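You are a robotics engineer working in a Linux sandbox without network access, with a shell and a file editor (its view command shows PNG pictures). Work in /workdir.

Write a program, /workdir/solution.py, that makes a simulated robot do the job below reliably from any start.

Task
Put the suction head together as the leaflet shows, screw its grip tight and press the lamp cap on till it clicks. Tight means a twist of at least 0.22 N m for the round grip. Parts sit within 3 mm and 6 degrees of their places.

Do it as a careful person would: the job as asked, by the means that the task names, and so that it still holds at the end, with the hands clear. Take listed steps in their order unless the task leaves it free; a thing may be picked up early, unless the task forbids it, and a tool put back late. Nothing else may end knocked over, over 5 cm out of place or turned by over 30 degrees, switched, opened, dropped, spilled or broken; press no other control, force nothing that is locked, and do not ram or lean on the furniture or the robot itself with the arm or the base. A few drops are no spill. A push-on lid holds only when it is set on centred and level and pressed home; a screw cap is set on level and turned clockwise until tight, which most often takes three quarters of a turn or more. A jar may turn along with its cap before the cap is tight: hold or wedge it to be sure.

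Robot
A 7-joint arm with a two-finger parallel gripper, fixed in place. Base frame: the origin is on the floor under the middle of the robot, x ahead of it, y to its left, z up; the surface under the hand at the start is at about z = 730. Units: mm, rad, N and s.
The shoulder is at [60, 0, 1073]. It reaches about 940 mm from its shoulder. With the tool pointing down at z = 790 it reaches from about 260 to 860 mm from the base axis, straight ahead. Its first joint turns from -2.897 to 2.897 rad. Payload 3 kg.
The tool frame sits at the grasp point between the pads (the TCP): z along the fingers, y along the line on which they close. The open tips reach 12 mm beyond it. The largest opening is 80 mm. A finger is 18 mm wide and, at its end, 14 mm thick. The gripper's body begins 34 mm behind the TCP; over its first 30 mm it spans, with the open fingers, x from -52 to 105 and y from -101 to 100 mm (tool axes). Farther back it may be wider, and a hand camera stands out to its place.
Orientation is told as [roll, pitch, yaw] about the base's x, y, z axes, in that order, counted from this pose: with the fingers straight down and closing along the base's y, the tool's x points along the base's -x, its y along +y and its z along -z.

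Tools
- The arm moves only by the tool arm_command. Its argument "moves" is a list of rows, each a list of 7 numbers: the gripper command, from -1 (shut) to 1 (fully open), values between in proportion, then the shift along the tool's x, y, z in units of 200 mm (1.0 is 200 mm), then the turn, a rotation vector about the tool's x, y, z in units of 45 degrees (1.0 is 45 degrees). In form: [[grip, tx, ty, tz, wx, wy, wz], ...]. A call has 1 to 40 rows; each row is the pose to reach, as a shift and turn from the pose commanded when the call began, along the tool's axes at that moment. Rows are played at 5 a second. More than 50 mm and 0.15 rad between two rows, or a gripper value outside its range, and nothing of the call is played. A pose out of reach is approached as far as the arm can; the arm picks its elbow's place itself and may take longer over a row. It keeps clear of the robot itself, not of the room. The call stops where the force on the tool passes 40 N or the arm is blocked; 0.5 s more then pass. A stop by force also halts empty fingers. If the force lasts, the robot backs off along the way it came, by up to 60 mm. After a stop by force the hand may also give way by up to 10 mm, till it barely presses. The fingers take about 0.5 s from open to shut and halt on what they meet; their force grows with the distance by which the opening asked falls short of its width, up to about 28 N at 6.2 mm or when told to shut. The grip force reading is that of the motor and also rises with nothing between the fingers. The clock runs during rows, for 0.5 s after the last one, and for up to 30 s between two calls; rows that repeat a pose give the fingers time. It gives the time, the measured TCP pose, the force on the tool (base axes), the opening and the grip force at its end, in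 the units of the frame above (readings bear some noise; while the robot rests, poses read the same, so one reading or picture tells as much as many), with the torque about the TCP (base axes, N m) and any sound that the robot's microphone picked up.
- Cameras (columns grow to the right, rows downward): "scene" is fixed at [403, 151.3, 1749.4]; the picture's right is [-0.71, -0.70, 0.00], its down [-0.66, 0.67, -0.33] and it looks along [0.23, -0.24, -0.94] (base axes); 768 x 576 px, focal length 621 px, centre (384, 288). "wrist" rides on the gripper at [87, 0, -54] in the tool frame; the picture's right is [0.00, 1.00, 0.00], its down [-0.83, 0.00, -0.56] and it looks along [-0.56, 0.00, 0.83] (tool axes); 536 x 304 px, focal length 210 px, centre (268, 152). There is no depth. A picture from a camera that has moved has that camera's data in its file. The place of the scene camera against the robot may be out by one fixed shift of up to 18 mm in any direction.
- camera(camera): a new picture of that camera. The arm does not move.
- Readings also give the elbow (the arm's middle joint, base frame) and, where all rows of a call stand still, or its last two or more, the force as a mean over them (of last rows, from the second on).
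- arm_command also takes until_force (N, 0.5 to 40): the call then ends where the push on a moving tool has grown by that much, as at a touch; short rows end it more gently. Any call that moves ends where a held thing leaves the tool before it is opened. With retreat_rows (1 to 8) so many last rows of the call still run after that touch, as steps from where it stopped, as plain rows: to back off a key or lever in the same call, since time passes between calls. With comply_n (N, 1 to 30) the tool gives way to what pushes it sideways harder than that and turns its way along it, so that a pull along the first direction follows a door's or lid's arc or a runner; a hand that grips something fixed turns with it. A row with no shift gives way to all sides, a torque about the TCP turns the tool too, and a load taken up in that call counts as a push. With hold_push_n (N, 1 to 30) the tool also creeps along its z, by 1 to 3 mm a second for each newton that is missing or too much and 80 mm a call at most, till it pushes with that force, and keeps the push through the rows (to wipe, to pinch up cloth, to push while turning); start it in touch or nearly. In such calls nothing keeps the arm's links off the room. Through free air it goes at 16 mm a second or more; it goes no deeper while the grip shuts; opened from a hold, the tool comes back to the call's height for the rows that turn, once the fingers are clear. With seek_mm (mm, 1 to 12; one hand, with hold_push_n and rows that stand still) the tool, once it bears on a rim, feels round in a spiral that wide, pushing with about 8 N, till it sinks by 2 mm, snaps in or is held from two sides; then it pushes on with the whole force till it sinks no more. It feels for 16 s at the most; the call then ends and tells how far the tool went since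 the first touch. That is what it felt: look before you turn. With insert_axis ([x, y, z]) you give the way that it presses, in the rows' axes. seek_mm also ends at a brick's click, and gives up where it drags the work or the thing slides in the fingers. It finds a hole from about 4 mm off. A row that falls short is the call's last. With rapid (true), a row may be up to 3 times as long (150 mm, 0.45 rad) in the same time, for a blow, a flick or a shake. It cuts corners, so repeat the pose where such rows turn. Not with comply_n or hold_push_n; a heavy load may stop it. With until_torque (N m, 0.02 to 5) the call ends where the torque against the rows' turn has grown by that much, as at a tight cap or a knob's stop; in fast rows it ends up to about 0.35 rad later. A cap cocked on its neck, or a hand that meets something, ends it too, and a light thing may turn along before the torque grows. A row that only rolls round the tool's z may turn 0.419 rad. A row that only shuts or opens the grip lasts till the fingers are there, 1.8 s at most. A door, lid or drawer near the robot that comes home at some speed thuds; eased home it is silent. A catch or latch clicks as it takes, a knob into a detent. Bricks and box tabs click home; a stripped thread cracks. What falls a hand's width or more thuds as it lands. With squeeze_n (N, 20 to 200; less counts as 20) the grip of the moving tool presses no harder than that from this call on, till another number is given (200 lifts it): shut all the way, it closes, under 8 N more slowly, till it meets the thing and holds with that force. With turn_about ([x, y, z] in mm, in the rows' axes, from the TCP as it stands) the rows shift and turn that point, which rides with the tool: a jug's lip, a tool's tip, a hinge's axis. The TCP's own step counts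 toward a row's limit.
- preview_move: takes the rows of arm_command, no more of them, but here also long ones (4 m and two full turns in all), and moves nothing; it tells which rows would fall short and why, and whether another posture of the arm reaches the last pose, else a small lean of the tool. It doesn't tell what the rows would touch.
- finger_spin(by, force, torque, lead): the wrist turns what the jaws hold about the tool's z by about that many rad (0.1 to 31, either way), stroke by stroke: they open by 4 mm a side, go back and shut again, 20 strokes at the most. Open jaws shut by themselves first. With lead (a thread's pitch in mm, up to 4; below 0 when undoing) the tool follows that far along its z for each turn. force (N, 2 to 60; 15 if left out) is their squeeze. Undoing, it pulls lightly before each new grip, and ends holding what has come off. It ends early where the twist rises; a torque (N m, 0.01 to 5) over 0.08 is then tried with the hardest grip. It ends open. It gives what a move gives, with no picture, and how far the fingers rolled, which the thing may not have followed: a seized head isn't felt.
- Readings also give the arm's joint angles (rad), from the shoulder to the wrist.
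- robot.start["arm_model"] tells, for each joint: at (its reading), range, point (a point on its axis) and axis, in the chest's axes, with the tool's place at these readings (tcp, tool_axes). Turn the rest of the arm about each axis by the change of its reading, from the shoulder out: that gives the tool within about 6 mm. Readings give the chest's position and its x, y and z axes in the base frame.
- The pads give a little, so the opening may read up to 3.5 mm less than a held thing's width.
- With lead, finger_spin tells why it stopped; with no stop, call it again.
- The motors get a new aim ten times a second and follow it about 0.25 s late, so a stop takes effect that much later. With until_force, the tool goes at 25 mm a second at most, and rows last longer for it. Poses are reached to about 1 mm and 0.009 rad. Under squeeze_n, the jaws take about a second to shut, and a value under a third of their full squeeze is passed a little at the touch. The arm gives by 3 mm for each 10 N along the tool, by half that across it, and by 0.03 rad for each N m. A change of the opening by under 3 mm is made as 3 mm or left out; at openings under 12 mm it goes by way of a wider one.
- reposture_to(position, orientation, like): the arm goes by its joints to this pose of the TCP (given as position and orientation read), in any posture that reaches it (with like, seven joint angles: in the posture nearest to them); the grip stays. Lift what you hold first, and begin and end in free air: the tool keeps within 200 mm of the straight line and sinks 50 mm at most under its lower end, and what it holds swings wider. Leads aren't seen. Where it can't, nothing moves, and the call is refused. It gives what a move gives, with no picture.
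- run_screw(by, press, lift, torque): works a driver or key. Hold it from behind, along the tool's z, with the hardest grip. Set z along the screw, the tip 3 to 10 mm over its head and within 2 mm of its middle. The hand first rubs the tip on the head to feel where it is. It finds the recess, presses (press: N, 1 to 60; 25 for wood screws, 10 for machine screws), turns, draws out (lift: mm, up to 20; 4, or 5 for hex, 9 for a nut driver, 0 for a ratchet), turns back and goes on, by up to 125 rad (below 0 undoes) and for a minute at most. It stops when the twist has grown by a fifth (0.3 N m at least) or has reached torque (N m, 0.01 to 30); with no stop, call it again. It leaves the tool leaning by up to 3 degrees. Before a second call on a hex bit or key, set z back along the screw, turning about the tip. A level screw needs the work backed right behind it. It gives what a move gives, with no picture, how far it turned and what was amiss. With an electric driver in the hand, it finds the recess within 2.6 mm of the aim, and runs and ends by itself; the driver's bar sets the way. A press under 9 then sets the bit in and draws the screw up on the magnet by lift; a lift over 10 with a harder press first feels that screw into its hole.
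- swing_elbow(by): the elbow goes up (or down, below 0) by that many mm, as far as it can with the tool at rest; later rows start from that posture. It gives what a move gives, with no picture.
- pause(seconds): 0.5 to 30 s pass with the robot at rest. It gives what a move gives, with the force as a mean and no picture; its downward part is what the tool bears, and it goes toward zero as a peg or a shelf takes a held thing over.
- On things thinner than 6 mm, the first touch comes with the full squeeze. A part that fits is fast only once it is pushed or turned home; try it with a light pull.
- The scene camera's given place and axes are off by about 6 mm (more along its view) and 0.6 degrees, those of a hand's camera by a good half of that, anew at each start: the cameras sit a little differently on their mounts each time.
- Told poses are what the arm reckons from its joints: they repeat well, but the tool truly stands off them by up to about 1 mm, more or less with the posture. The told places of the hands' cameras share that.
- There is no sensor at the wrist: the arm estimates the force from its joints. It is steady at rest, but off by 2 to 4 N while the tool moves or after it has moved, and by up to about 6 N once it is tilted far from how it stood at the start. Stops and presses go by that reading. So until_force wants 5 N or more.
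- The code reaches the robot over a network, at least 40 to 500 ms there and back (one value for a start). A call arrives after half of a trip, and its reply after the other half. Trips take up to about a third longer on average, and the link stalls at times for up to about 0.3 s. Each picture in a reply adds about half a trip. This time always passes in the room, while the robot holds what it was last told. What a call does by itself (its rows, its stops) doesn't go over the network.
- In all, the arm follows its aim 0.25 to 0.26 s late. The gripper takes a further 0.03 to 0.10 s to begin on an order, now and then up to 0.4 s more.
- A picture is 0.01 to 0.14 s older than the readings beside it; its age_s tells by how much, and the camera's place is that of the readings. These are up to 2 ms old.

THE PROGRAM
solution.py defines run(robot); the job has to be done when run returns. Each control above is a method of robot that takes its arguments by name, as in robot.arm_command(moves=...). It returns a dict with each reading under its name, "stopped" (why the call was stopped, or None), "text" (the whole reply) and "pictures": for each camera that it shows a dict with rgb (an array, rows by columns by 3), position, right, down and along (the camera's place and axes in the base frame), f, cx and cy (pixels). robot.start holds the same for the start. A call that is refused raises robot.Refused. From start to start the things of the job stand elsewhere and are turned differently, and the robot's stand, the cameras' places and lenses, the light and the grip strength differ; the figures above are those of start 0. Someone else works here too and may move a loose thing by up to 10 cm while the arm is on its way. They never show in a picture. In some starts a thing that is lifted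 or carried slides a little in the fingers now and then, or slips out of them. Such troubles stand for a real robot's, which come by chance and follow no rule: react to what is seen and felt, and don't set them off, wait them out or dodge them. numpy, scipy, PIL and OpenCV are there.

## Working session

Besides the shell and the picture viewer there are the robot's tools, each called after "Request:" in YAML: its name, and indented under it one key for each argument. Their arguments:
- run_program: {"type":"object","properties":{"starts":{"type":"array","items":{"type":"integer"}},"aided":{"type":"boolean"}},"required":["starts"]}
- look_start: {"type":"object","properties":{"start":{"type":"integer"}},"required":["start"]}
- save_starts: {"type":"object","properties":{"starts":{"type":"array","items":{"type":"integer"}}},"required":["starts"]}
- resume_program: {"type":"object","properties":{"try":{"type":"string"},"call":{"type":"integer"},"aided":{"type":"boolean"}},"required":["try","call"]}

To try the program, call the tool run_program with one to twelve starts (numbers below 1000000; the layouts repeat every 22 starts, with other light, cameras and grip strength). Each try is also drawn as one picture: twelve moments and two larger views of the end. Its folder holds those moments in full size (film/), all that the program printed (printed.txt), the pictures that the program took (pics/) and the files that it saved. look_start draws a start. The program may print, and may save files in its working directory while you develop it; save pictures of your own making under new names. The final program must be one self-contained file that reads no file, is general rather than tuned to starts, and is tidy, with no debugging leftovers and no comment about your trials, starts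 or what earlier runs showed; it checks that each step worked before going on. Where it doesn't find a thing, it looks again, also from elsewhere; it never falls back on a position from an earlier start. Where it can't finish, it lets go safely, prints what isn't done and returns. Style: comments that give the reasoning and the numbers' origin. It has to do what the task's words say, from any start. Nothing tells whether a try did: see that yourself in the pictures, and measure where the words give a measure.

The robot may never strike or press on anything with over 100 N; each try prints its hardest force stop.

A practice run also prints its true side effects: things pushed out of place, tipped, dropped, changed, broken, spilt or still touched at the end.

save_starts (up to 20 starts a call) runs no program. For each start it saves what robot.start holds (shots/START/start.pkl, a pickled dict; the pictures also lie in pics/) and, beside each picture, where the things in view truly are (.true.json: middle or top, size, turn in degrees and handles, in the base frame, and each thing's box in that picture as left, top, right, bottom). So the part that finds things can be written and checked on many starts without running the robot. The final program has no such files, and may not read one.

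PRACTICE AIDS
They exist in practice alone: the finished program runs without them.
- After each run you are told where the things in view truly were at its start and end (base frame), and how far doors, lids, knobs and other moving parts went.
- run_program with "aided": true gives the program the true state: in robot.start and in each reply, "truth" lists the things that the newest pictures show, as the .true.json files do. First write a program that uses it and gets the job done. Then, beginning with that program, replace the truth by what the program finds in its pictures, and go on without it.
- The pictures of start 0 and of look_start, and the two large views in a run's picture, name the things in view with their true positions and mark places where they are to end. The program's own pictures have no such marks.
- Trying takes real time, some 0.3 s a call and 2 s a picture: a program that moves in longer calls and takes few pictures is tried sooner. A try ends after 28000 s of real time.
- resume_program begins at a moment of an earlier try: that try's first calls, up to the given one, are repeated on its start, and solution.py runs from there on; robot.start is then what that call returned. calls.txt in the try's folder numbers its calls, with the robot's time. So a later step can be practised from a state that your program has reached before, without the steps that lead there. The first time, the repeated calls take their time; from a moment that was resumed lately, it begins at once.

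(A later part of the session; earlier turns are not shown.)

```bash
cd /workdir; ls; wc -l src/*.py; ls runs 2>/dev/null | tail -30
```

```text
dev
pics
runs
shots
solution.py
src
start0
tab.py
   153 src/10_base.py
   147 src/20_arm.py
    44 src/25_colours.py
   223 src/30_shapes.py
   120 src/35_models.py
   182 src/40_fit.py
   275 src/50_find.py
   206 src/60_plan.py
   221 src/70_shop.py
   442 src/80_job.py
   117 src/95_dev.py
  2130 total
014_start1
014_start11
014_start12
014_start20
015_start1
015_start11
015_start12
015_start20
016_start11
017_start24
017_start29
017_start31
017_start32
017_start35
017_start36
017_start38
017_start39
017_start40
017_start41
017_start6
017_start8
018_start0
018_start18
018_start20
018_start24
018_start35
018_start38
018_start4
018_start7
018_start9
```

```bash
cd /workdir; cat src/10_base.py src/20_arm.py
```

```text
import collections
import functools
import heapq
import itertools

import cv2
import numpy as np
from scipy.spatial import cKDTree
from scipy.spatial.transform import Rotation


# ----------------------------------------------------------------------------------------------
# Poses are 4 x 4 matrices in the base frame; lengths are in mm.
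# ----------------------------------------------------------------------------------------------

UP = np.array([0.0, 0.0, 1.0])
FINGERS_DOWN = np.diag([-1.0, 1.0, -1.0])      # the tool's axes at orientation [0, 0, 0]
SHOULDER = np.array([60.0, 0.0, 1073.0])
RANDOM = np.random.default_rng(0)
rad = np.radians
norm = np.linalg.norm


def pose(place=(0, 0, 0), turn=None):
    out = np.eye(4)
    out[:3, 3] = place
    if turn is not None:
        out[:3, :3] = turn
    return out


def rotation(vector):
    return Rotation.from_rotvec(vector).as_matrix()


def rotvec(matrix):
    return Rotation.from_matrix(matrix[..., :3, :3]).as_rotvec()


def about(axis, angle):
    """The turn by an angle about axis 0, 1 or 2."""
    return rotation(np.eye(3)[axis] * angle)


def inverse(frame):
    return pose(-frame[:3, :3].T @ frame[:3, 3], frame[:3, :3].T)


def apply(frame, points):
    return np.asarray(points, float) @ frame[:3, :3].T + frame[:3, 3]


def shifted(frame, by):
    return pose(frame[:3, 3] + by, frame[:3, :3])


def at_height(frame, z):
    return pose([*frame[:2, 3], z], frame[:3, :3])


def unit(vectors):
    return vectors / np.maximum(norm(vectors, axis=-1, keepdims=True), 1e-9)


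def cross(a, b):
    return np.array([a[1] * b[2] - a[2] * b[1], a[2] * b[0] - a[0] * b[2], a[0] * b[1] - a[1] * b[0]])


def angle_between(a, b):
    return float(np.arccos(np.clip(unit(a) @ unit(b), -1, 1)))


def swing(a, b):
    """The shortest turn that takes direction a to direction b, as a rotation vector."""
    axis = cross(a, b)
    if norm(axis) < 1e-6 and np.dot(a, b) < 0:
        axis = np.cross(a, np.eye(3)[np.argmin(np.abs(a))])
    return unit(axis) * angle_between(a, b)


def heading(frame):
    return float(np.arctan2(frame[1, 0], frame[0, 0]))


def lean(frame):
    return angle_between(frame[:3, 2], UP)


def level(frame):
    """The same pose with its z axis swung upright."""
    return pose(frame[:3, 3], rotation(swing(frame[:3, 2], UP)) @ frame[:3, :3])


def wrap(angle):
    return (angle + np.pi) % (2 * np.pi) - np.pi


def tool_turn(yaw, tilt=0.0):
    """Fingers down, turned by yaw; a positive tilt raises the camera's side of the hand."""
    return about(2, yaw) @ FINGERS_DOWN @ about(1, tilt)


def azimuth(place):
    return float(np.arctan2(place[1], place[0] - SHOULDER[0]))


def split_turn(tool):
    """A tool's turn as (swing from straight down, yaw).

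    The last joint allows yaws from -119 to 209 degrees off the arm's azimuth, so the yaw is
    counted round the middle of that range: blending two of them never winds past a stop.
    """
    tip = swing(-UP, tool[:3, 2])
    flat = rotation(-tip) @ tool[:3, :3] @ FINGERS_DOWN
    middle = azimuth(tool[:3, 3]) + rad(45)
    return tip, middle + wrap(heading(flat) - middle)


def posture(tool):
    """The arm's stretch and its last three joints' angles for a pose, with the elbow straight up.

    From the arm's model: its links span 327 and 393 mm, the forearm's axis dips 12 degrees more
    than its span, and the wrist's centre lies 207 mm behind the TCP and 88 mm off the tool's axis.
    """
    z, flange = tool[:3, 2], tool[:3, 3] - 207 * tool[:3, 2] - SHOULDER
    forearm = flange
    for _ in range(4):                          # which way that 88 mm points depends on the forearm
        wrist = flange - 88 * unit(forearm - (forearm @ z) * z)
        stretch, out = norm(wrist), unit(wrist * [1, 1, 0])
        bend = np.arccos(min((393 ** 2 + stretch ** 2 - 327 ** 2) / (2 * 393 * stretch), 1))
        slope = np.arcsin(wrist[2] / stretch) - bend - rad(12)
        forearm = np.cos(slope) * out + np.sin(slope) * UP
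    elbow_axis, wrist_axis = cross(UP, out), unit(cross(forearm, z))

    def turn(a, b, axis):
        return np.arctan2(cross(a, b) @ axis, a @ b)

    return (stretch, turn(elbow_axis, wrist_axis, forearm), angle_between(forearm, z),
            wrap(turn(wrist_axis, tool[:3, 1], z) + rad(45)))


def strain(tool):
    """How near a pose is to the arm's limits; over 1, it is not tried.

    The arm is straight at 719 mm, and the last joint ends 164 degrees from its middle. Where
    the tool comes in line with the forearm, the other two joints whirl round.
    """
    stretch, roll, bend, twist = posture(tool)
    return max((stretch - 600) / 115, abs(roll) / rad(100), (rad(50) - bend) / rad(38), abs(twist) / rad(158))


def within_reach(tool):
    return strain(tool) < 1


# ----------------------------------------------------------------------------------------------
# The arm
# ----------------------------------------------------------------------------------------------

class Trouble(Exception):
    """A step did not work out; the text says what was seen or felt."""


class Arm:
    """Moves to absolute poses, by rows that count from the pose last commanded."""

    ROW_MM, ROW_RAD = 46.0, 0.135               # a little under a row's limits of 50 mm, 0.15 rad
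    FULL = 80.0                                 # the largest opening
    ASTRAY = 'the arm fell short'

    def __init__(self, robot):
        self.robot = robot
        self.sounds = ''                        # all that was heard since this was last cleared
        self.read(robot.start)
        self.aim, self.home = self.pose.copy(), self.pose.copy()
        self.opening = self.FULL

    def read(self, reply):
        self.reply = reply
        turn = Rotation.from_euler('xyz', reply['orientation']).as_matrix() @ FINGERS_DOWN
        self.pose = pose(reply['position'], turn)
        self.force = np.array(reply['force'], float)
        self.width, self.joints = reply['grip_width'], reply['joint angles']
        self.sounds += ''.join(line for line in reply['text'].splitlines() if line.startswith('heard'))
        dbg('   heard', reply.get('heard')) if 'heard' in reply['text'] else None
        dbg('   STOP', dbg_text(reply)[:250], self.pose[:3, 3], self.force) if reply['stopped'] and 'asked' not in reply['stopped'] and 'mean' not in reply['text'] else None
        return reply

    def path(self, start, goals, step):
        """Poses one row apart through all goals; each corner is repeated so it is not cut."""
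        out = []
        for goal in goals:
            (tip0, yaw0), (tip1, yaw1) = split_turn(start), split_turn(goal)
            shift = goal[:3, 3] - start[:3, 3]
            count = int(np.ceil(max(norm(shift) / step, 1e-6,
                                    np.hypot(norm(tip1 - tip0), yaw1 - yaw0) / self.ROW_RAD)))
            for k in np.arange(1, count + 1) / count:
                turn = rotation(tip0 + k * (tip1 - tip0)) @ tool_turn(yaw0 + k * (yaw1 - yaw0))
                out.append(pose(start[:3, 3] + k * shift, turn))
            out.append(goal)
            start = goal
        return out

    def rows(self, poses):
        grip, turn, out = 2 * np.clip(self.opening, 0, self.FULL) / self.FULL - 1, np.zeros(3), []
        for step in inverse(self.aim) @ np.array(poses):
            short = rotvec(step)                # past half a turn, the long way round carries on
            turn = min(short, short - 2 * np.pi * unit(short), key=lambda way: norm(way - turn))
            out.append([float(v) for v in (grip, *step[:3, 3] / 200, *turn / rad(45))])
        return out

    def play(self, poses, **options):
        """Plays the poses; returns why the arm stopped short, or None."""
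        while poses:
            # A call has 40 rows at most, and a rotation vector is unambiguous under half a turn.
            turned = [norm(rotvec(inverse(self.aim) @ p)) > 2.8 for p in poses[:40]]
            count = turned.index(True) if any(turned) else len(turned)
            reply = self.read(self.robot.arm_command(moves=self.rows(poses[:count]), **options))
            start, self.aim, poses = self.aim, poses[count - 1], poses[count:]
            miss = inverse(self.aim) @ self.pose
            if "lies on the row's line" in reply['text']:
                line = unit((self.aim - start)[:3, 3])
                self.aim = shifted(self.aim, line * (line @ (self.pose - self.aim)[:3, 3]))
                return reply['stopped']
            short = norm(miss[:3, 3]) > 5 or norm(rotvec(miss)) > 0.04
            if reply['stopped'] or short or 'commanded pose is now' in reply['text']:
                self.aim = self.pose.copy()     # the robot then counts from where it stands
                return reply['stopped'] or self.ASTRAY
        return None

    def move(self, *goals, step=ROW_MM, **options):
        return self.play(self.path(self.aim, goals, step), **options)

    def go(self, *goals, step=ROW_MM):
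        """A move through free air, which has to arrive."""
        stopped = self.move(*goals, step=step)
        if stopped == self.ASTRAY and norm((goals[-1] - self.pose)[:3, 3]) < 15:
            stopped = self.move(goals[-1], step=step)       # after a push, the aim was not quite known
        if stopped:
            raise Trouble(stopped)

    def reaches(self, *goals):
        """Asks the robot whether it can get through these poses from where it stands."""
        poses = self.path(self.aim, goals, step=150)
        stride = len(poses) // 20 + 1
        reply = self.robot.preview_move(moves=self.rows(poses[::-stride][::-1]))
        dbg('   preview', reply['text'][:200]) if reply.get('would fall short') else None
        return not reply.get('would fall short')

    def arrive(self, goal):
        """Moves there as exactly as the motors can: their aim goes in steps of 0.8 mm and 0.009 rad."""
        for _ in range(4):
            self.go(goal)
            miss = inverse(goal) @ self.pose
            if np.abs(miss[:3, 3]).max() < 0.45 and np.abs(rotvec(miss)).max() < 0.0065:
                break
            # Part of the miss is that rounding, so only part of it is put down to the aim.
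            self.aim = goal @ pose(0.65 * miss[:3, 3], rotation(0.65 * rotvec(miss)))

    def slide(self, by, **options):
        return self.move(shifted(self.aim, by), **options)

    def sink(self, depth):
        """Goes down till something is met; returns how much of the depth is left.

        The force reading drifts by up to 6 N in motion, so a touch counts when it is felt twice.
        """
        end, left = self.aim[2, 3] - depth, np.inf
        while True:
            stopped = self.move(at_height(self.aim, end), until_force=7)
            before, left = left, self.pose[2, 3] - end
            if not stopped or left < 4 or left > before - 1.5:
                return left

    def seek(self, push):
        """Feels round for the way in, and then presses down with that force."""
        down = [float(v) for v in -self.aim[2, :3]]
        self.play([self.aim] * 3, hold_push_n=push, seek_mm=3, insert_axis=down)
        self.aim = self.pose.copy()

    def spin(self, **options):
        """Turns what the jaws hold, stroke by stroke; returns why that stopped, or None."""
        stopped = self.read(self.robot.finger_spin(**options))['stopped']
        self.aim, self.opening = self.pose.copy(), self.width
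        return stopped

    def reposture(self):
        """At the pose in which the arm began, takes up the posture that it had there."""
        start = self.robot.start
        self.read(self.robot.reposture_to(position=list(start['position']), like=list(start['joint angles']),
                                          orientation=list(start['orientation'])))
        self.aim = self.pose.copy()

    def set_jaws(self, opening, **options):
        self.opening = opening
        return self.play([self.aim] * 2, **options)

    def picture(self, camera):
        self.read(self.robot.pause(seconds=0.5))        # after a move the tool creeps on by up to 1 mm
        return self.robot.camera(camera=camera)['pictures'][camera]
```

```bash
cd /workdir; cat src/35_models.py src/60_plan.py
```

```text
# ----------------------------------------------------------------------------------------------
# The kit, measured in the hand camera's pictures
# ----------------------------------------------------------------------------------------------

TABLE_Z, BOARD_Z = 730.0, 738.0

# The chassis: x runs from the cup's end to the cells' end, z counts from the board.
DECK, LEDGE, POST_TOP = 32.0, 24.0, 110.0
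CUP_X, MOUNT_X, POST_X, PANEL_X = -87.0, -41.0, -12.8, 118.0
CELL_XS = [8.0 + 21.0 * k for k in range(5)]
PEG_X = 75.0

SHAPES = dict(
    chassis=Shape(
        Box((-145, 145), (-55, 55), (0, 7), 'dark'),
        Box((-126, 126), (-33, 33), (7, LEDGE), 'grey'),
        Box((-112, 112), (-25, 25), (LEDGE, DECK), 'grey'),
        Rod(4, DECK, POST_TOP, 'metal', x=POST_X),
        Rod(21.4, DECK, DECK, 'dark', x=CUP_X), Rod(19.4, DECK, DECK, 'dark', x=MOUNT_X),
        *[Rod(9.3, DECK, DECK, 'dark', x=x) for x in CELL_XS],
        *[Box((s * 113.7, s * 122.4), (-29.5, 29.5), (LEDGE, LEDGE), 'dark') for s in (1, -1)]),
    cover=Shape(
        Box((-112.4, 112.4), (-29, 29), (0, 67.8), 'grey'), Rod(5.1, 67.8, 67.8, 'dark', x=POST_X),
        Rod(4, 67.8, 72.5, 'grey', x=PEG_X), Rod(2.7, 75, 75, 'grey', x=PEG_X),
        *[Box((x - 100, x - 97), (-16, 16), (67.8, 67.8), 'dark') for x in range(0, 41, 8)]),
    panel=Shape(Plate((-3.7, 3.7), (-29, 29), (0, 85), 'orange')),
    cup=Shape(Rod(21, 0, 42, 'blue'), Rod(18, 42, 42, 'blue')),
    mount=Shape(Rod(19, 0, 28, 'red'), Rod(15.5, 28, 28, 'red')),
    impeller=Shape(Rod(20, 0, 13.2, 'yellow'), *[Rod(r, 13.2, 13.2, 'yellow') for r in (3.6, 18.2)]),
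    bar=Shape(Box((-56, 56), (-13.3, 13.3), (0, 13), 'dark'), Box((-53, 53), (-10.3, 10.3), (0, 0), 'dark'),
              Box((-48.5, 48.5), (-4.2, 4.2), (13, 13), 'copper')),
    cell=Shape(Rod(9, 0, 63.6, 'green'), Rod(3.9, 63.6, 65.2, 'grey')),
    cap=Shape(Rod(7.9, 0, 12.8, 'green'), Rod(4.5, 0, 0, 'green')),
    grip=Shape(Rod(20.6, 0, 6.8, 'orange'), Rod(18.1, 6.8, 47.2, 'ribs'), Rod(18.1, 47.2, 52.2, 'grey')),
    filter=Shape(Rod(16.5, 0, 44.5, 'white'), Rod(17.3, 44.5, 55, 'dark')),
    motor=Shape(Rod(14.9, 0, 38, 'metal', top='grey'), Rod(2.9, 38, 55, 'metal')))


# The loose parts, in the order in which they are looked for (large and plain ones first): how
# many there are, and the colours that give each away.
KIT = dict(cover=(1, 'grey'), panel=(2, 'orange'), cup=(1, 'blue'), mount=(1, 'red'),
           impeller=(1, 'yellow'), bar=(1, 'copper dark'), cell=(5, 'green'), cap=(1, 'green'),
           grip=(1, 'orange'), filter=(1, 'white'), motor=(1, 'grey'))

# What is fixed on and round the board, in the frame that the chassis has at the start.
BOARD_MIDDLE, BOARD_HALF = np.array([0.0, 20.0]), np.array([420.0, 160.0])
WORK_LOW, WORK_HIGH = np.array([-560.0, -370.0]), np.array([540.0, 330.0])     # where parts may be
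FIXTURES = dict(
    rack=(Shape(Box((-112, 112), (-15, 15), (0, 16), 'white')), pose([286, 20, 0])),
    stand=(Shape(Box((-41, 41), (-36, 36), (0, 14), 'white')), pose([-240, 112.5, 0])),
    label=(Shape(Box((-56, 56), (-12, 12), (-1, 0), 'white')), pose([0, -128, 0])))
PANEL_SLOTS = [(-270, 112.5, 0), (-210, 112.5, 0)]                             # in the stand
# The leaflet leans back by 30 degrees on a wedge, of which only the foot and the side walls matter.
# It stands about 210 mm behind the chassis; its place along the board varies.
LEAFLET = Shape(Box((-211, 211), (0, 305), (-0.5, 0), 'white')), pose([0, 0, 5], about(0, rad(60)))
WEDGE = Shape(Box((-211, 211), (0, 190), (0, 3), 'grey'),
              *[Box((x - 1, x + 1), (y, 155), (1.73 * (y - 40), 1.73 * y), 'grey')
                for x in (-210, 210) for y in (40, 80, 120)])

# Where the jaws may take a part: the width that they meet, and the span of a line that the pads
# bear on, with the axes of the closing and of that line, and a point on it. A part is fitted from
# its first hold; the others serve to move it out of a tight spot or to turn it over.
Hold = collections.namedtuple('Hold', 'width span axes through', defaults=['yz', (0, 0, 0)])
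HOLDS = dict(
    cup=[Hold(42, (2, 42))],
    mount=[Hold(38, (2, 28))],
    motor=[Hold(30, (2, 38)), Hold(55, (-3, 3), 'zx', (0, 0, 27.5))],
    filter=[Hold(35, (44.5, 55)), Hold(33, (2, 34)), Hold(55, (-12, 12), 'zx', (0, 0, 27.5))],
    impeller=[Hold(40, (0, 13))],
    cell=[Hold(18, (2, 63.5)), Hold(65, (-4, 4), 'zx', (0, 0, 32.6))],
    grip=[Hold(36, (8, 52)), Hold(52, (-14, 14), 'zx', (0, 0, 26.1))],
    cap=[Hold(16, (0, 13)), Hold(13, (-7, 7), 'zx', (0, 0, 6.4))],
    panel=[Hold(58, (2, 80)), Hold(8, (45, 80), 'xz')],
    # These two are hollow underneath, so from top to bottom they are pinched over a side wall.
    bar=[Hold(27, (0, 13)), Hold(27, (-56, 56), 'yx', (0, 0, 6.5)),
         *[Hold(13, (-56, 56), 'zx', (0, y, 6.5)) for y in (-10, 10)]],
    cover=[Hold(58, (40, 68)), *[Hold(58, (-112, 112), 'yx', (0, 0, z)) for z in (10, 58)],
           *[Hold(68, (-112, 112), 'zx', (0, y, 34)) for y in (-25, 25)]])

# The leaflet's steps: the part, its place along the chassis, the heights of its foot when it is
# home and when it first meets its seat (felt by lowering it), and the part that it goes into,
# if that is not the chassis.
Step = collections.namedtuple('Step', 'kind x home mouth host', defaults=[None])
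STEPS = [Step('mount', MOUNT_X, 13.5, DECK), Step('cup', CUP_X, 13.5, DECK),
         Step('motor', MOUNT_X, 17, 42, 'mount'), Step('filter', CUP_X, 17, 56, 'cup'),
         Step('impeller', MOUNT_X, 56, 73, 'motor'),
         *[Step('cell', x, 13.7, DECK) for x in CELL_XS], Step('bar', CELL_XS[2], 73.2, 79),
         Step('panel', -PANEL_X, 10, LEDGE), Step('panel', PANEL_X, 10, LEDGE),
         Step('cover', 0, 24.3, 95), Step('grip', POST_X, 92, POST_TOP),
         Step('cap', PEG_X, 92, 99, 'cover')]
THREAD, PITCH = 4.8, 1.25                       # the grip rests this far up on its M8 thread
TIGHT = 0.22                                    # N m, from the task

# The hand in the tool frame: its palm widens in steps toward the wrist; beside it are a plug's
# box and, on a stalk, the camera, which sits at EYE and looks along GAZE.
PALM = Shape(
    *[Box((-x, x), (-102, 102), zs, 'white')
      for x, zs in ((19.5, (-34, -44)), (22, (-44, -54)), (27, (-54, -88)), (33, (-88, -107)))],
    Rod(48, -260, -107, 'white'), Box((-52, -20), (-18, 18), (-44, -80), 'dark'),
    Box((66, 105), (-22, 22), (-34, -76), 'dark'), Box((52, 75), (-15, 15), (-56, -85), 'dark'),
    Box((25, 52), (-15, 15), (-72, -98), 'dark'))
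EYE, GAZE = np.array([87.0, 0.0, -54.0]), unit(np.array([-0.562, 0.0, 0.827]))
CAMERA = pose(EYE, np.stack([[0, 1, 0], np.cross(GAZE, [0, 1, 0]), GAZE], 1))
PAD_HALF, PAD_BACK, PAD_TIP = 9.0, -5.0, 12.0


@functools.lru_cache
def hand(opening):
    return Shape(*fingers(opening).solids, *PALM.solids)


@functools.lru_cache
def fingers(opening):
    """Both cranked fingers in the tool frame: pad, two steps of the crank, and root."""
    steps = [(PAD_HALF, 0, 14, PAD_BACK, PAD_TIP), (10, 7, 21, -13, -5),
             (11, 12, 28, -24, -13), (12, 4, 28, -36, -24)]
    return Shape(*[Box((-x, x), (s * (opening / 2 + y0), s * (opening / 2 + y1)), (z0, z1), 'dark')
                   for x, y0, y1, z0, z1 in steps for s in (1, -1)])


# ----------------------------------------------------------------------------------------------
# Planning: where the hand can take a part and set it down without touching anything else
# ----------------------------------------------------------------------------------------------

Grasp = collections.namedtuple('Grasp', 'cost in_part width')     # the tool's pose in the part's frame
RELEASE = 9.0                                   # the jaws open by this much to let go


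class Room:
    """Everything that is in the hand's way."""

    def __init__(self, bench, things):
        self.bench = bench
        points = np.vstack([bench.rim, *[apply(thing.frame, thing.shape.crust) for thing in things]])
        self.points = points[np.argsort(points[:, 2])]
        self.heights = self.points[:, 2].copy()

    def gap(self, tool, opening):
        """The least distance from the hand to a thing, up to 15; above the board 1 mm counts as 5."""
        shape = hand(round(opening))
        corners = apply(tool, shape.corners)
        corner = corners[corners[:, 2] < BOARD_Z + 5]
        floors = np.where(self.bench.beyond_board(corner) < 2, 0, TABLE_Z - BOARD_Z)
        gap = min(15, 5 * (corner[:, 2] - floors - self.bench.frame[2, 3]).min(initial=3))
        # The points are sorted by height, and those well under the hand need no test.
        local = apply(inverse(tool), self.points[np.searchsorted(self.heights, corners[:, 2].min() - 15):])
        x, y, z = local.T.copy()
        for solids in shape.solids[:8], shape.solids[8:12], shape.solids[12:]:
            low, high = np.min([s.low for s in solids], 0) - gap, np.max([s.high for s in solids], 0) + gap
            near = local[(x > low[0]) & (x < high[0]) & (y > low[1]) & (y < high[1]) & (z > low[2]) & (z < high[2])]
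            if len(near) and gap > 0:
                gap = min(gap, *(solid.distance(near).min() for solid in solids))
        return gap


def in_the_way(tool, width, things):
    """Those of the things that come within 4 mm of the hand as it opens round that width."""
    shape = Thing(hand(min(width + RELEASE, Arm.FULL)), tool)
    return [thing for thing in things if shape.distance(apply(thing.frame, thing.shape.crust)).min() < 4]


def awkwardness(tool):
    """A cost for the hand's attitude: upright, with the last joint near its middle, is best."""
    tip, yaw = split_turn(tool)
    twist = abs(yaw - azimuth(tool[:3, 3]) - rad(30))
    return 3 * norm(tip) + 8 * abs(tool[2, 1]) + 0.3 * twist + 3 * max(0, twist - rad(125))


@functools.lru_cache(maxsize=None)
def ways_to_hold(hold, pitch):
    """A list of (cost, place on the hold's line, where on the pad that place lies)."""
    low, high = hold.span
    line, out = np.arange(low, high, 0.5), []
    best = high - 7 if hold.axes[1] == 'z' else 0           # the top of a part, or else its middle
    lengthwise = abs(np.sin(pitch)) < 0.45
    spots = [(x, 0, 0) for x in (0, -5, 5)] if lengthwise else [(0, 0, z) for z in (0, 4, 7, 9, 10.5, 13, 15, 16.5)]
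    for spot, place in itertools.product(spots, np.arange(high + 4.5, low - 5, -max(2, (high - low) / 30))):
        x, z = spot[0] + (line - place) * np.sin(pitch), spot[2] - (line - place) * np.cos(pitch)
        touch = 0.5 * ((np.abs(x) < PAD_HALF) & (z > PAD_BACK) & (z < PAD_TIP)).sum()
        if touch >= 5:                                      # a shorter line of touch lets it swivel
            out.append((50 / touch + abs(best - place) / 15 + abs(spot[0]), place, spot))
    return out


def grasps(part):
    """Yields the grasps of a part as it stands or lies, with the hand at most 52 degrees off upright."""
    up = part.frame[2, :3]
    # Any turn will do for a round part; the first has the jaws level.
    turns = np.arctan2(up[1], up[0]) + rad(np.arange(0, 360, 15)) if part.shape.round else (0, np.pi)
    for hold, turn, pitch in itertools.product(HOLDS[part.kind], turns, rad(np.arange(-180, 180, 7.5))):
        y, z = (np.eye(3)['xyz'.index(name)] for name in hold.axes)
        axes = np.stack([cross(y, z), y, z], 1)
        axes = about(2, turn) @ axes if part.shape.round else axes @ about(2, turn)
        tool = axes @ tool_turn(0, pitch)
        if up @ tool[:, 2] < -np.cos(rad(53)) and abs(up @ tool[:, 1]) < np.sin(rad(26)):
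            extra = 3 * angle_between(tool[:, 2], -UP) + 4 * (hold is not HOLDS[part.kind][0])
            highest = max(end * up @ axes[:, 2] for end in hold.span)
            for cost, place, spot in ways_to_hold(hold, pitch):
                if place * up @ axes[:, 2] > highest - 22:  # farther down, the palm is only more in the way
                    yield Grasp(cost + extra, pose(hold.through + place * axes[:, 2] - tool @ spot, tool), hold.width)


def spins(kind):
    """The turns about its own axis that leave a part as good as it was."""
    count = 24 if SHAPES[kind].round else 1 if kind == 'cover' else 2
    return [pose(turn=about(2, 2 * np.pi * k / count)) for k in range(count)]


def set_downs(kind, place, in_part, width, room):
    """The clear poses of the tool that put a held part at a place, as (cost, tool), best first."""
    tools = [tool for tool in (place @ spin @ in_part for spin in spins(kind)) if within_reach(tool)]
    gaps = [room.gap(tool, width + RELEASE) for tool in tools]
    rated = [(awkwardness(tool) + 4 / gap, tool) for tool, gap in zip(tools, gaps) if gap > 1.4]
    return sorted(rated, key=lambda item: item[0])


def turns_to_go(shape, up):
    """How often a part with this direction up has to be turned over till it stands upright.

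    The hand can turn it by a quarter at a time, and only about the line of closing. So a bar that
    lies on its side has to be stood on its end first, just as one that is upside down.
    """
    return 2 if abs(up[1]) > 0.7 and not shape.round else round(angle_between(up, UP) / rad(90))


def tipping_angle(shape, up):
    """How far a shape that rests with this direction up can be leaned, any way, and still fall back."""
    corners = (shape.corners - shape.middle) @ rotation(swing(up, UP)).T
    height = -corners[:, 2].min()
    foot = corners[corners[:, 2] < 3 - height]
    return np.arctan2(min((foot @ about(2, rad(turn))[0]).max() for turn in range(0, 360, 45)), height)


@functools.lru_cache(maxsize=None)
def landing(shape, up):
    """For a part let go with this direction up: its turns to go and its share of the tipping angle."""
    up = unit(np.array(up))
    rest = shape.resting_up(up)
    return turns_to_go(shape, rest), angle_between(up, rest) / max(tipping_angle(shape, rest), 1e-6)


def rest_tilts(held):
    """The hand's tilts at which a held part can be left on the board, as (turns to go, cost, tilt).

    A part that is let go leaning by about half its tipping angle falls back on its foot, which
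    spares the hand a tilt that would bring its camera down on the board.
    """
    # A panel tips at 5 degrees, so the steps are counted from where the part's sides are plumb.
    side = min(held.frame[:3, :3].T, key=lambda axis: abs(axis[1]))
    tilts = rad(np.arange(-50, 50, 2.5) + np.degrees(np.arctan2(side[0], -side[2])) % 2.5)
    ups = np.stack([np.sin(tilts), 0 * tilts, -np.cos(tilts)], 1)       # in the tool frame
    part, tips, palm = ((corners @ ups.T).min(0) for corners in
                        (apply(held.frame, held.shape.corners), fingers(0).corners, PALM.corners))
    clear = (tips > part + 0.9) & (palm > part + 5)
    landings = [landing(held.shape, tuple(up)) for up in (ups[clear] @ held.frame[:3, :3]).round(2).tolist()]
    return sorted((turns, 8 * share + 3 * abs(tilt), tilt)
                  for (turns, share), tilt in zip(landings, tilts[clear]) if share < 0.55)


def free_spots(room):
    """Places on the board that are in easy reach, the most open first."""
    grid = [[u, v, 0] for u in range(-380, 381, 20) for v in range(-100, 141, 20)]
    spots = apply(room.bench.frame, grid)
    clearances = cKDTree(room.points[:, :2]).query(spots[:, :2])[0]
    costs = np.abs(norm((spots - SHOULDER)[:, :2], axis=1) - 520) / 6 - np.minimum(clearances, 110)
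    out = []
    for n in np.argsort(costs):
        if clearances[n] > 35 and all(norm(spots[n] - other) > 70 for other in out):
            out.append(spots[n])
    return out


def best_grasps(part, room, onward):
    """Yields (grasp, opening) for clear grasps in reach, best first.

    onward gives the cost of setting the part down from a grasp, or None if that can't be done.
    Costs only grow as the slower tests are made, so a heap gives the best one early.
    """
    own = Room(room.bench, [part])
    heap = [(grasp.cost, n, 0, grasp, 0) for n, grasp in enumerate(grasps(part))]
    heapq.heapify(heap)
    while heap:
        cost, n, tests, grasp, opening = heapq.heappop(heap)
        tool, extra = part.frame @ grasp.in_part, None
        if tests == 0:
            extra = awkwardness(tool) if within_reach(tool) else None
        elif tests == 1:
            extra = onward(grasp)
        elif tests == 2:
            for spare in (18, 9):               # a narrow opening fits between close neighbours
                opening = min(grasp.width + spare, Arm.FULL)
                gap = min(room.gap(tool, opening), 3 * own.gap(tool, opening))
                if gap > 0.5 + spare / 6:
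                    extra = 12 / gap - 12 / 15 + (18 - spare) / 18
                    break
        else:
            yield grasp, opening
        if extra is not None:
            heapq.heappush(heap, (cost + extra, n, tests + 1, grasp, opening))


def drags(part, room):
    """Yields first and last poses of the shut tips to draw a part into the open, best first."""
    points, normals, _, _ = part.shape.skin(6)
    points = apply(part.frame, points[normals @ part.frame[2, :3] > 0.8])
    points = points[np.argsort(norm(points - part.middle, axis=1))[::len(points) // 5 + 1]]
    flat, options = cKDTree(room.points[room.heights > part.bottom + 20, :2]), []
    for way, length in itertools.product(rad(np.arange(0, 360, 20)), (30, 60)):
        shift = length * about(2, way)[:, 0]
        gaps = [part.at(shifted(part.frame, k * shift + 2 * UP)).distance(room.points).min()
                for k in np.arange(0, 1.1, 0.1)]
        end = part.middle + shift
        if min(gaps) > min(gaps[0], 3) - 0.5 and gaps[-1] > 3:
            far = max(norm((end - SHOULDER)[:2]) - 650, 0)
            options.append((far - min(flat.query(end[:2])[0], 130), shift))
    for (_, shift), point in itertools.product(sorted(options, key=lambda option: option[0]), points):
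        tools = [pose(turn=tool_turn(rad(yaw), rad(tilt))) for yaw in range(0, 360, 15) for tilt in (0, -20, -40)]
        # The lowest edge of the tips bears on the point.
        tools = [shifted(tool, point - apply(tool, [PAD_HALF * np.sign(-tool[2, 0].round(2)), 0, PAD_TIP]))
                 for tool in tools]
        for tool in sorted(tools, key=awkwardness):
            path = [shifted(tool, k * shift) for k in (0, 0.33, 0.67, 1)]
            if all(within_reach(stop) and room.gap(stop, 0) > 3 for stop in path):
                yield path[0], path[-1]
```

```bash
cd /workdir; cat src/70_shop.py
```

```text
# ----------------------------------------------------------------------------------------------
# Keeping track of the things on the bench, and moving the hand over them
# ----------------------------------------------------------------------------------------------

def without(things, *but):
    return [thing for thing in things if not any(thing is other for other in but)]


class Station:
    def __init__(self, robot):
        self.arm = Arm(robot)
        self.mount, self.gain = CAMERA, 1.0     # the hand camera's true pose, and its colour cast
        self.bench = self.chassis = None
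        self.loose, self.built = [], {}         # parts on the bench; parts in place, by their step
        self.held = None                        # the part in the jaws, posed in the tool frame
        self.last_left = np.zeros(3)            # where a part was last set down or lost

    # What is where

    def things(self, *but):
        every = [*self.bench.leaflet, *self.bench.fixtures, self.chassis, *self.built.values(), *self.loose]
        return without(every, *but)

    def room(self, *but):
        return Room(self.bench, self.things(*but))

    def carried(self, tool=None):
        """The held part in the base frame, as a list of one or none."""
        tool = self.arm.pose if tool is None else tool
        return [self.held.at(tool @ self.held.frame)] if self.held else []

    def missing(self):
        have = [thing.kind for thing in [*self.loose, *self.built.values(), *self.carried()]]
        return [kind for kind, (count, _) in KIT.items() for _ in range(count - have.count(kind))]

    # Moving

    def free_height(self, tool, ceiling=None):
        """The TCP's height at which the hand and its load pass 14 mm over all but the leaflet."""
        ceiling = ceiling or max(thing.top for thing in self.things(*self.bench.leaflet))
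        lowest = min(thing.bottom for thing in [Thing(hand(80), tool), *self.carried(tool)])
        return tool[2, 3] + ceiling + 14 - lowest

    def route(self, goal):
        """Straight up, across and straight down; by way of the chassis if the leaflet is between."""
        start = self.arm.aim
        if norm((goal - start)[:2]) < 0.5:
            return [goal]
        height = max(self.free_height(tool) for tool in [start, *self.arm.path(start, [goal], 200)])
        stops = [at_height(tool, max(height, tool[2, 3])) for tool in (start, goal)]
        if self.bench.leaflet:
            room = Room(self.bench, self.bench.leaflet)
            if min(room.gap(tool, 80) for tool in self.arm.path(stops[0], stops[1:], 40)) < 8:
                middle = self.bench.frame[:3, 3] * [1, 1, 0] + height * UP
                stops[1:1] = [pose(middle, tool[:3, :3]) for tool in stops]
        return stops + [goal]

    def travel(self, goal):
        self.arm.go(*self.route(goal))

    def can_travel(self, *goals):
        return self.arm.reaches(*self.route(goals[0]), *goals[1:])

    def unwind(self):
        """The third joint drifts while the upper arm is upright, and the wrist then runs out of range."""
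        if abs(self.arm.joints[2]) > 0.6:
            dbg('  unwind', self.arm.joints)
            self.travel(self.arm.home)
            self.arm.reposture()

    # Looking

    def view(self):
        """The place told with a picture is off by about 2 mm, so it is reckoned from the tool's."""
        picture = self.arm.picture('wrist')
        dbg_record(picture)
        jaws = Thing(fingers(max(self.arm.width, 0)), self.arm.pose)
        return View(picture, self.arm.pose @ self.mount, jaws, self.gain)

    def look_at(self, point, distance, yaw, tilt=0.0, part=None):
        """A picture of a point from about that side, or from the nearest side that shows it."""
        others, room = self.things(part), self.room()
        spots = apply(part.frame, part.shape.corners) if part else point[None]
        # For a close look the hand may come down between known things, but not to where a loose
        # part could have been moved meanwhile.
        heights = [SHAPES[step.kind].high[2] for step in STEPS if step not in self.built]
        ceilings = [None] + [BOARD_Z + max(heights, default=0)] * bool(part)
        options = []
        for turn, tip, ceiling in itertools.product(range(-150, 151, 25), (15, 0, -15, -30), ceilings):
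            axes = tool_turn(yaw + rad(turn), tilt + rad(tip))
            tool, gaze = pose(point - axes @ (EYE + distance * GAZE), axes), axes @ GAZE
            back = max(self.free_height(tool, ceiling) - tool[2, 3], 0) / -gaze[2]
            tool = shifted(tool, -back * gaze)
            if within_reach(tool):
                blocked = hidden(apply(tool, EYE), spots, others).mean() if part else 0
                options.append((abs(turn) / 40 + abs(tip) / 12 + back / 60 * bool(part) + 8 * blocked, tool))
        for _, tool in sorted(options, key=lambda option: option[0])[:50]:
            if room.gap(tool, 80) > 12 and self.can_travel(tool):
                self.travel(tool)
                return self.view()
        raise Trouble('there is no place in reach from which to look')

    def set_up(self):
        """Finds the board, then the chassis and the hand camera's errors, then the parts."""
        picture = self.arm.robot.start['pictures']['scene']
        for side in (1, -1, 0):                 # if the arm hides the board, it steps aside
            frame = find_board(picture)
            if frame is not None:
                break
            self.arm.go(pose([300, 300 * side, 1050], tool_turn(side * 0.9)))
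            picture = self.arm.picture('scene')
        else:
            raise Trouble('the board is not to be seen')
        yaw = heading(frame) + np.pi / 2
        for attempt in range(3):
            self.bench, self.chassis = Bench(frame), Thing(SHAPES['chassis'], frame, 'chassis')
            self.arm.set_jaws(Arm.FULL)
            deck, more = apply(frame, DECK * UP), 20 * attempt
            # The three sides tell the camera's error, which turns with the hand, from the chassis's.
            views = [self.look_at(deck, distance + more, yaw + rad(turn), rad(tilt)) for distance, turn, tilt
                     in ((310, 0, 20), (215, 0, 30), (220, -75, 0), (220, 75, 0))]
            balance = white_balance(views[0].image)
            self.gain = self.gain * balance
            for view in views:
                view.image *= balance
            self.mount = calibrate(self.chassis, views)
            dbg('mount', inverse(CAMERA) @ self.mount, 'chassis', self.chassis, [agreement(self.chassis, [view], []) for view in views])
            if min(agreement(self.chassis, [view], []) for view in views) > 0.55:
                self.bench = Bench(self.chassis.frame)
                return self.survey(views)
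        raise Trouble('the chassis is not to be seen')

    def survey(self, views=()):
        """Looks over the whole bench, then from other places as long as a part is missing."""
        self.arm.set_jaws(Arm.FULL)
        views, yaw = list(views), heading(self.bench.frame) + np.pi / 2
        tours = [[(-330, -110, 0), (-330, 110, 0), (0, 110, 0), (330, 110, 0), (330, -130, 0), (0, -160, 0)],
                 [(-180, -200, 50), (-380, 0, 60), (-240, 200, 30), (200, 140, -30), (400, 0, -60), (200, -220, -50)],
                 [(-130, 0, -90), (-300, 100, -70), (0, 40, 180), (300, 100, 90), (130, 0, 90), (0, -250, 0)]]
        for tour in tours:
            views += [self.look_at(apply(self.bench.frame, [u, v, 0]), 310, yaw + rad(turn), rad(15))
                      for u, v, turn in tour]
            if not self.bench.leaflet:
                self.bench.add_leaflet(views)
            self.review(views, aloft=tour is not tours[0])
            if not self.missing():
                break

    def review(self, views, wanted=None, aloft=False):
        """Checks the loose parts that the views show well; finds anew those that are not there.

        The wanted part is always found anew. With aloft, a part that does not fit well as resting
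        on the bench is also looked for on other things. Returns the parts that were found.
        """
        gone = [wanted] if wanted else []
        for part in without(self.loose, wanted):
            others = self.things(part)
            clear = [view for view in views if view.shows_well(part, others)]
            if clear:
                seen = fit_edges(part, clear, others, (2, 2, 0.3, 0, 0, 2), wide=4)
                if agreement(seen, clear, others) < 0.35:
                    dbg('  gone', part, agreement(seen, clear, others))
                    gone.append(part)
        self.loose = without(self.loose, *gone)
        evidence, found = Evidence(views, self.things()), []
        for kind in self.missing():
            hints = [part.frame for part in gone if part.kind == kind]
            hints += [self.bench.frame @ pose(slot) for slot in PANEL_SLOTS if kind == 'panel']
            part, share = find(kind, evidence, self.bench, hints)
            if aloft and share < 0.6:
                raised, better = find(kind, evidence, self.bench, hints, aloft)
                part = raised if better > share + 0.1 else part
            if part:
                evidence.explain(part)
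                found.append(part)
        self.loose += found
        dbg_views('review', views if len(views) < 4 else [], found, self.things())
        return found

    def urgency(self, part):
        """First a part that has got onto the chassis, then one just set down, then upright ones."""
        on_chassis = self.chassis.distance(at_height(pose(part.middle), BOARD_Z)[:3, 3]) < 5
        return (not on_chassis, norm(part.middle - self.last_left) > 40, round(lean(part.frame)),
                norm(part.middle - self.chassis.middle))

    def locate(self, kind, tried, near=None):
        """A loose part of a kind, from two close pictures; each try looks from new sides."""
        self.arm.set_jaws(Arm.FULL)
        for attempt in range(tried, tried + 5):
            self.unwind()
            if kind in self.missing():
                self.survey()
            parts = [part for part in self.loose if part.kind == kind]
            if not parts:
                break
            part = min(parts, key=self.urgency if near is None else lambda part: norm(part.middle - near))
            yaw, turns, tilt = azimuth(part.middle) + rad(40) * attempt, (-35, 45), 0
            if abs(part.frame[2, 2]) < 0.7:     # only its ends tell which way round it lies
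                yaw = np.arctan2(part.frame[1, 2], part.frame[0, 2]) - rad(15) * (attempt % 3)
                turns, tilt = (20, 190), -15
            views = [self.look_at(part.middle, 150 + part.shape.reach * 0.7, yaw + rad(turn), rad(tilt), part)
                     for turn in turns]
            for seen in self.review(views, part, aloft=True):
                if seen.kind == kind and norm(seen.middle - part.middle) < 25:
                    return seen
        raise Trouble(f'no {kind} is to be found')

    def check_chassis(self, view):
        """The jig is loose on the board, so it is measured again and what it bears goes with it."""
        others = self.things(self.chassis) + self.carried()
        seen = fit_edges(self.chassis, [view], others, (0.7, 0.7, 0.4, 0, 0, 0.3))
        if agreement(seen, [view], others) < 0.55:
            shoved = fit_edges(self.chassis, [view], others, (5, 5, 0.4, 0, 0, 2), wide=14)
            seen = max(seen, shoved, key=lambda thing: agreement(thing, [view], others))
        dbg('  chassis', inverse(self.bench.frame) @ seen.frame, agreement(seen, [view], others))
        if agreement(seen, [view], others) > 0.35:
            for part in self.built.values():
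                part.frame = seen.frame @ inverse(self.chassis.frame) @ part.frame
            self.chassis.frame = seen.frame
```

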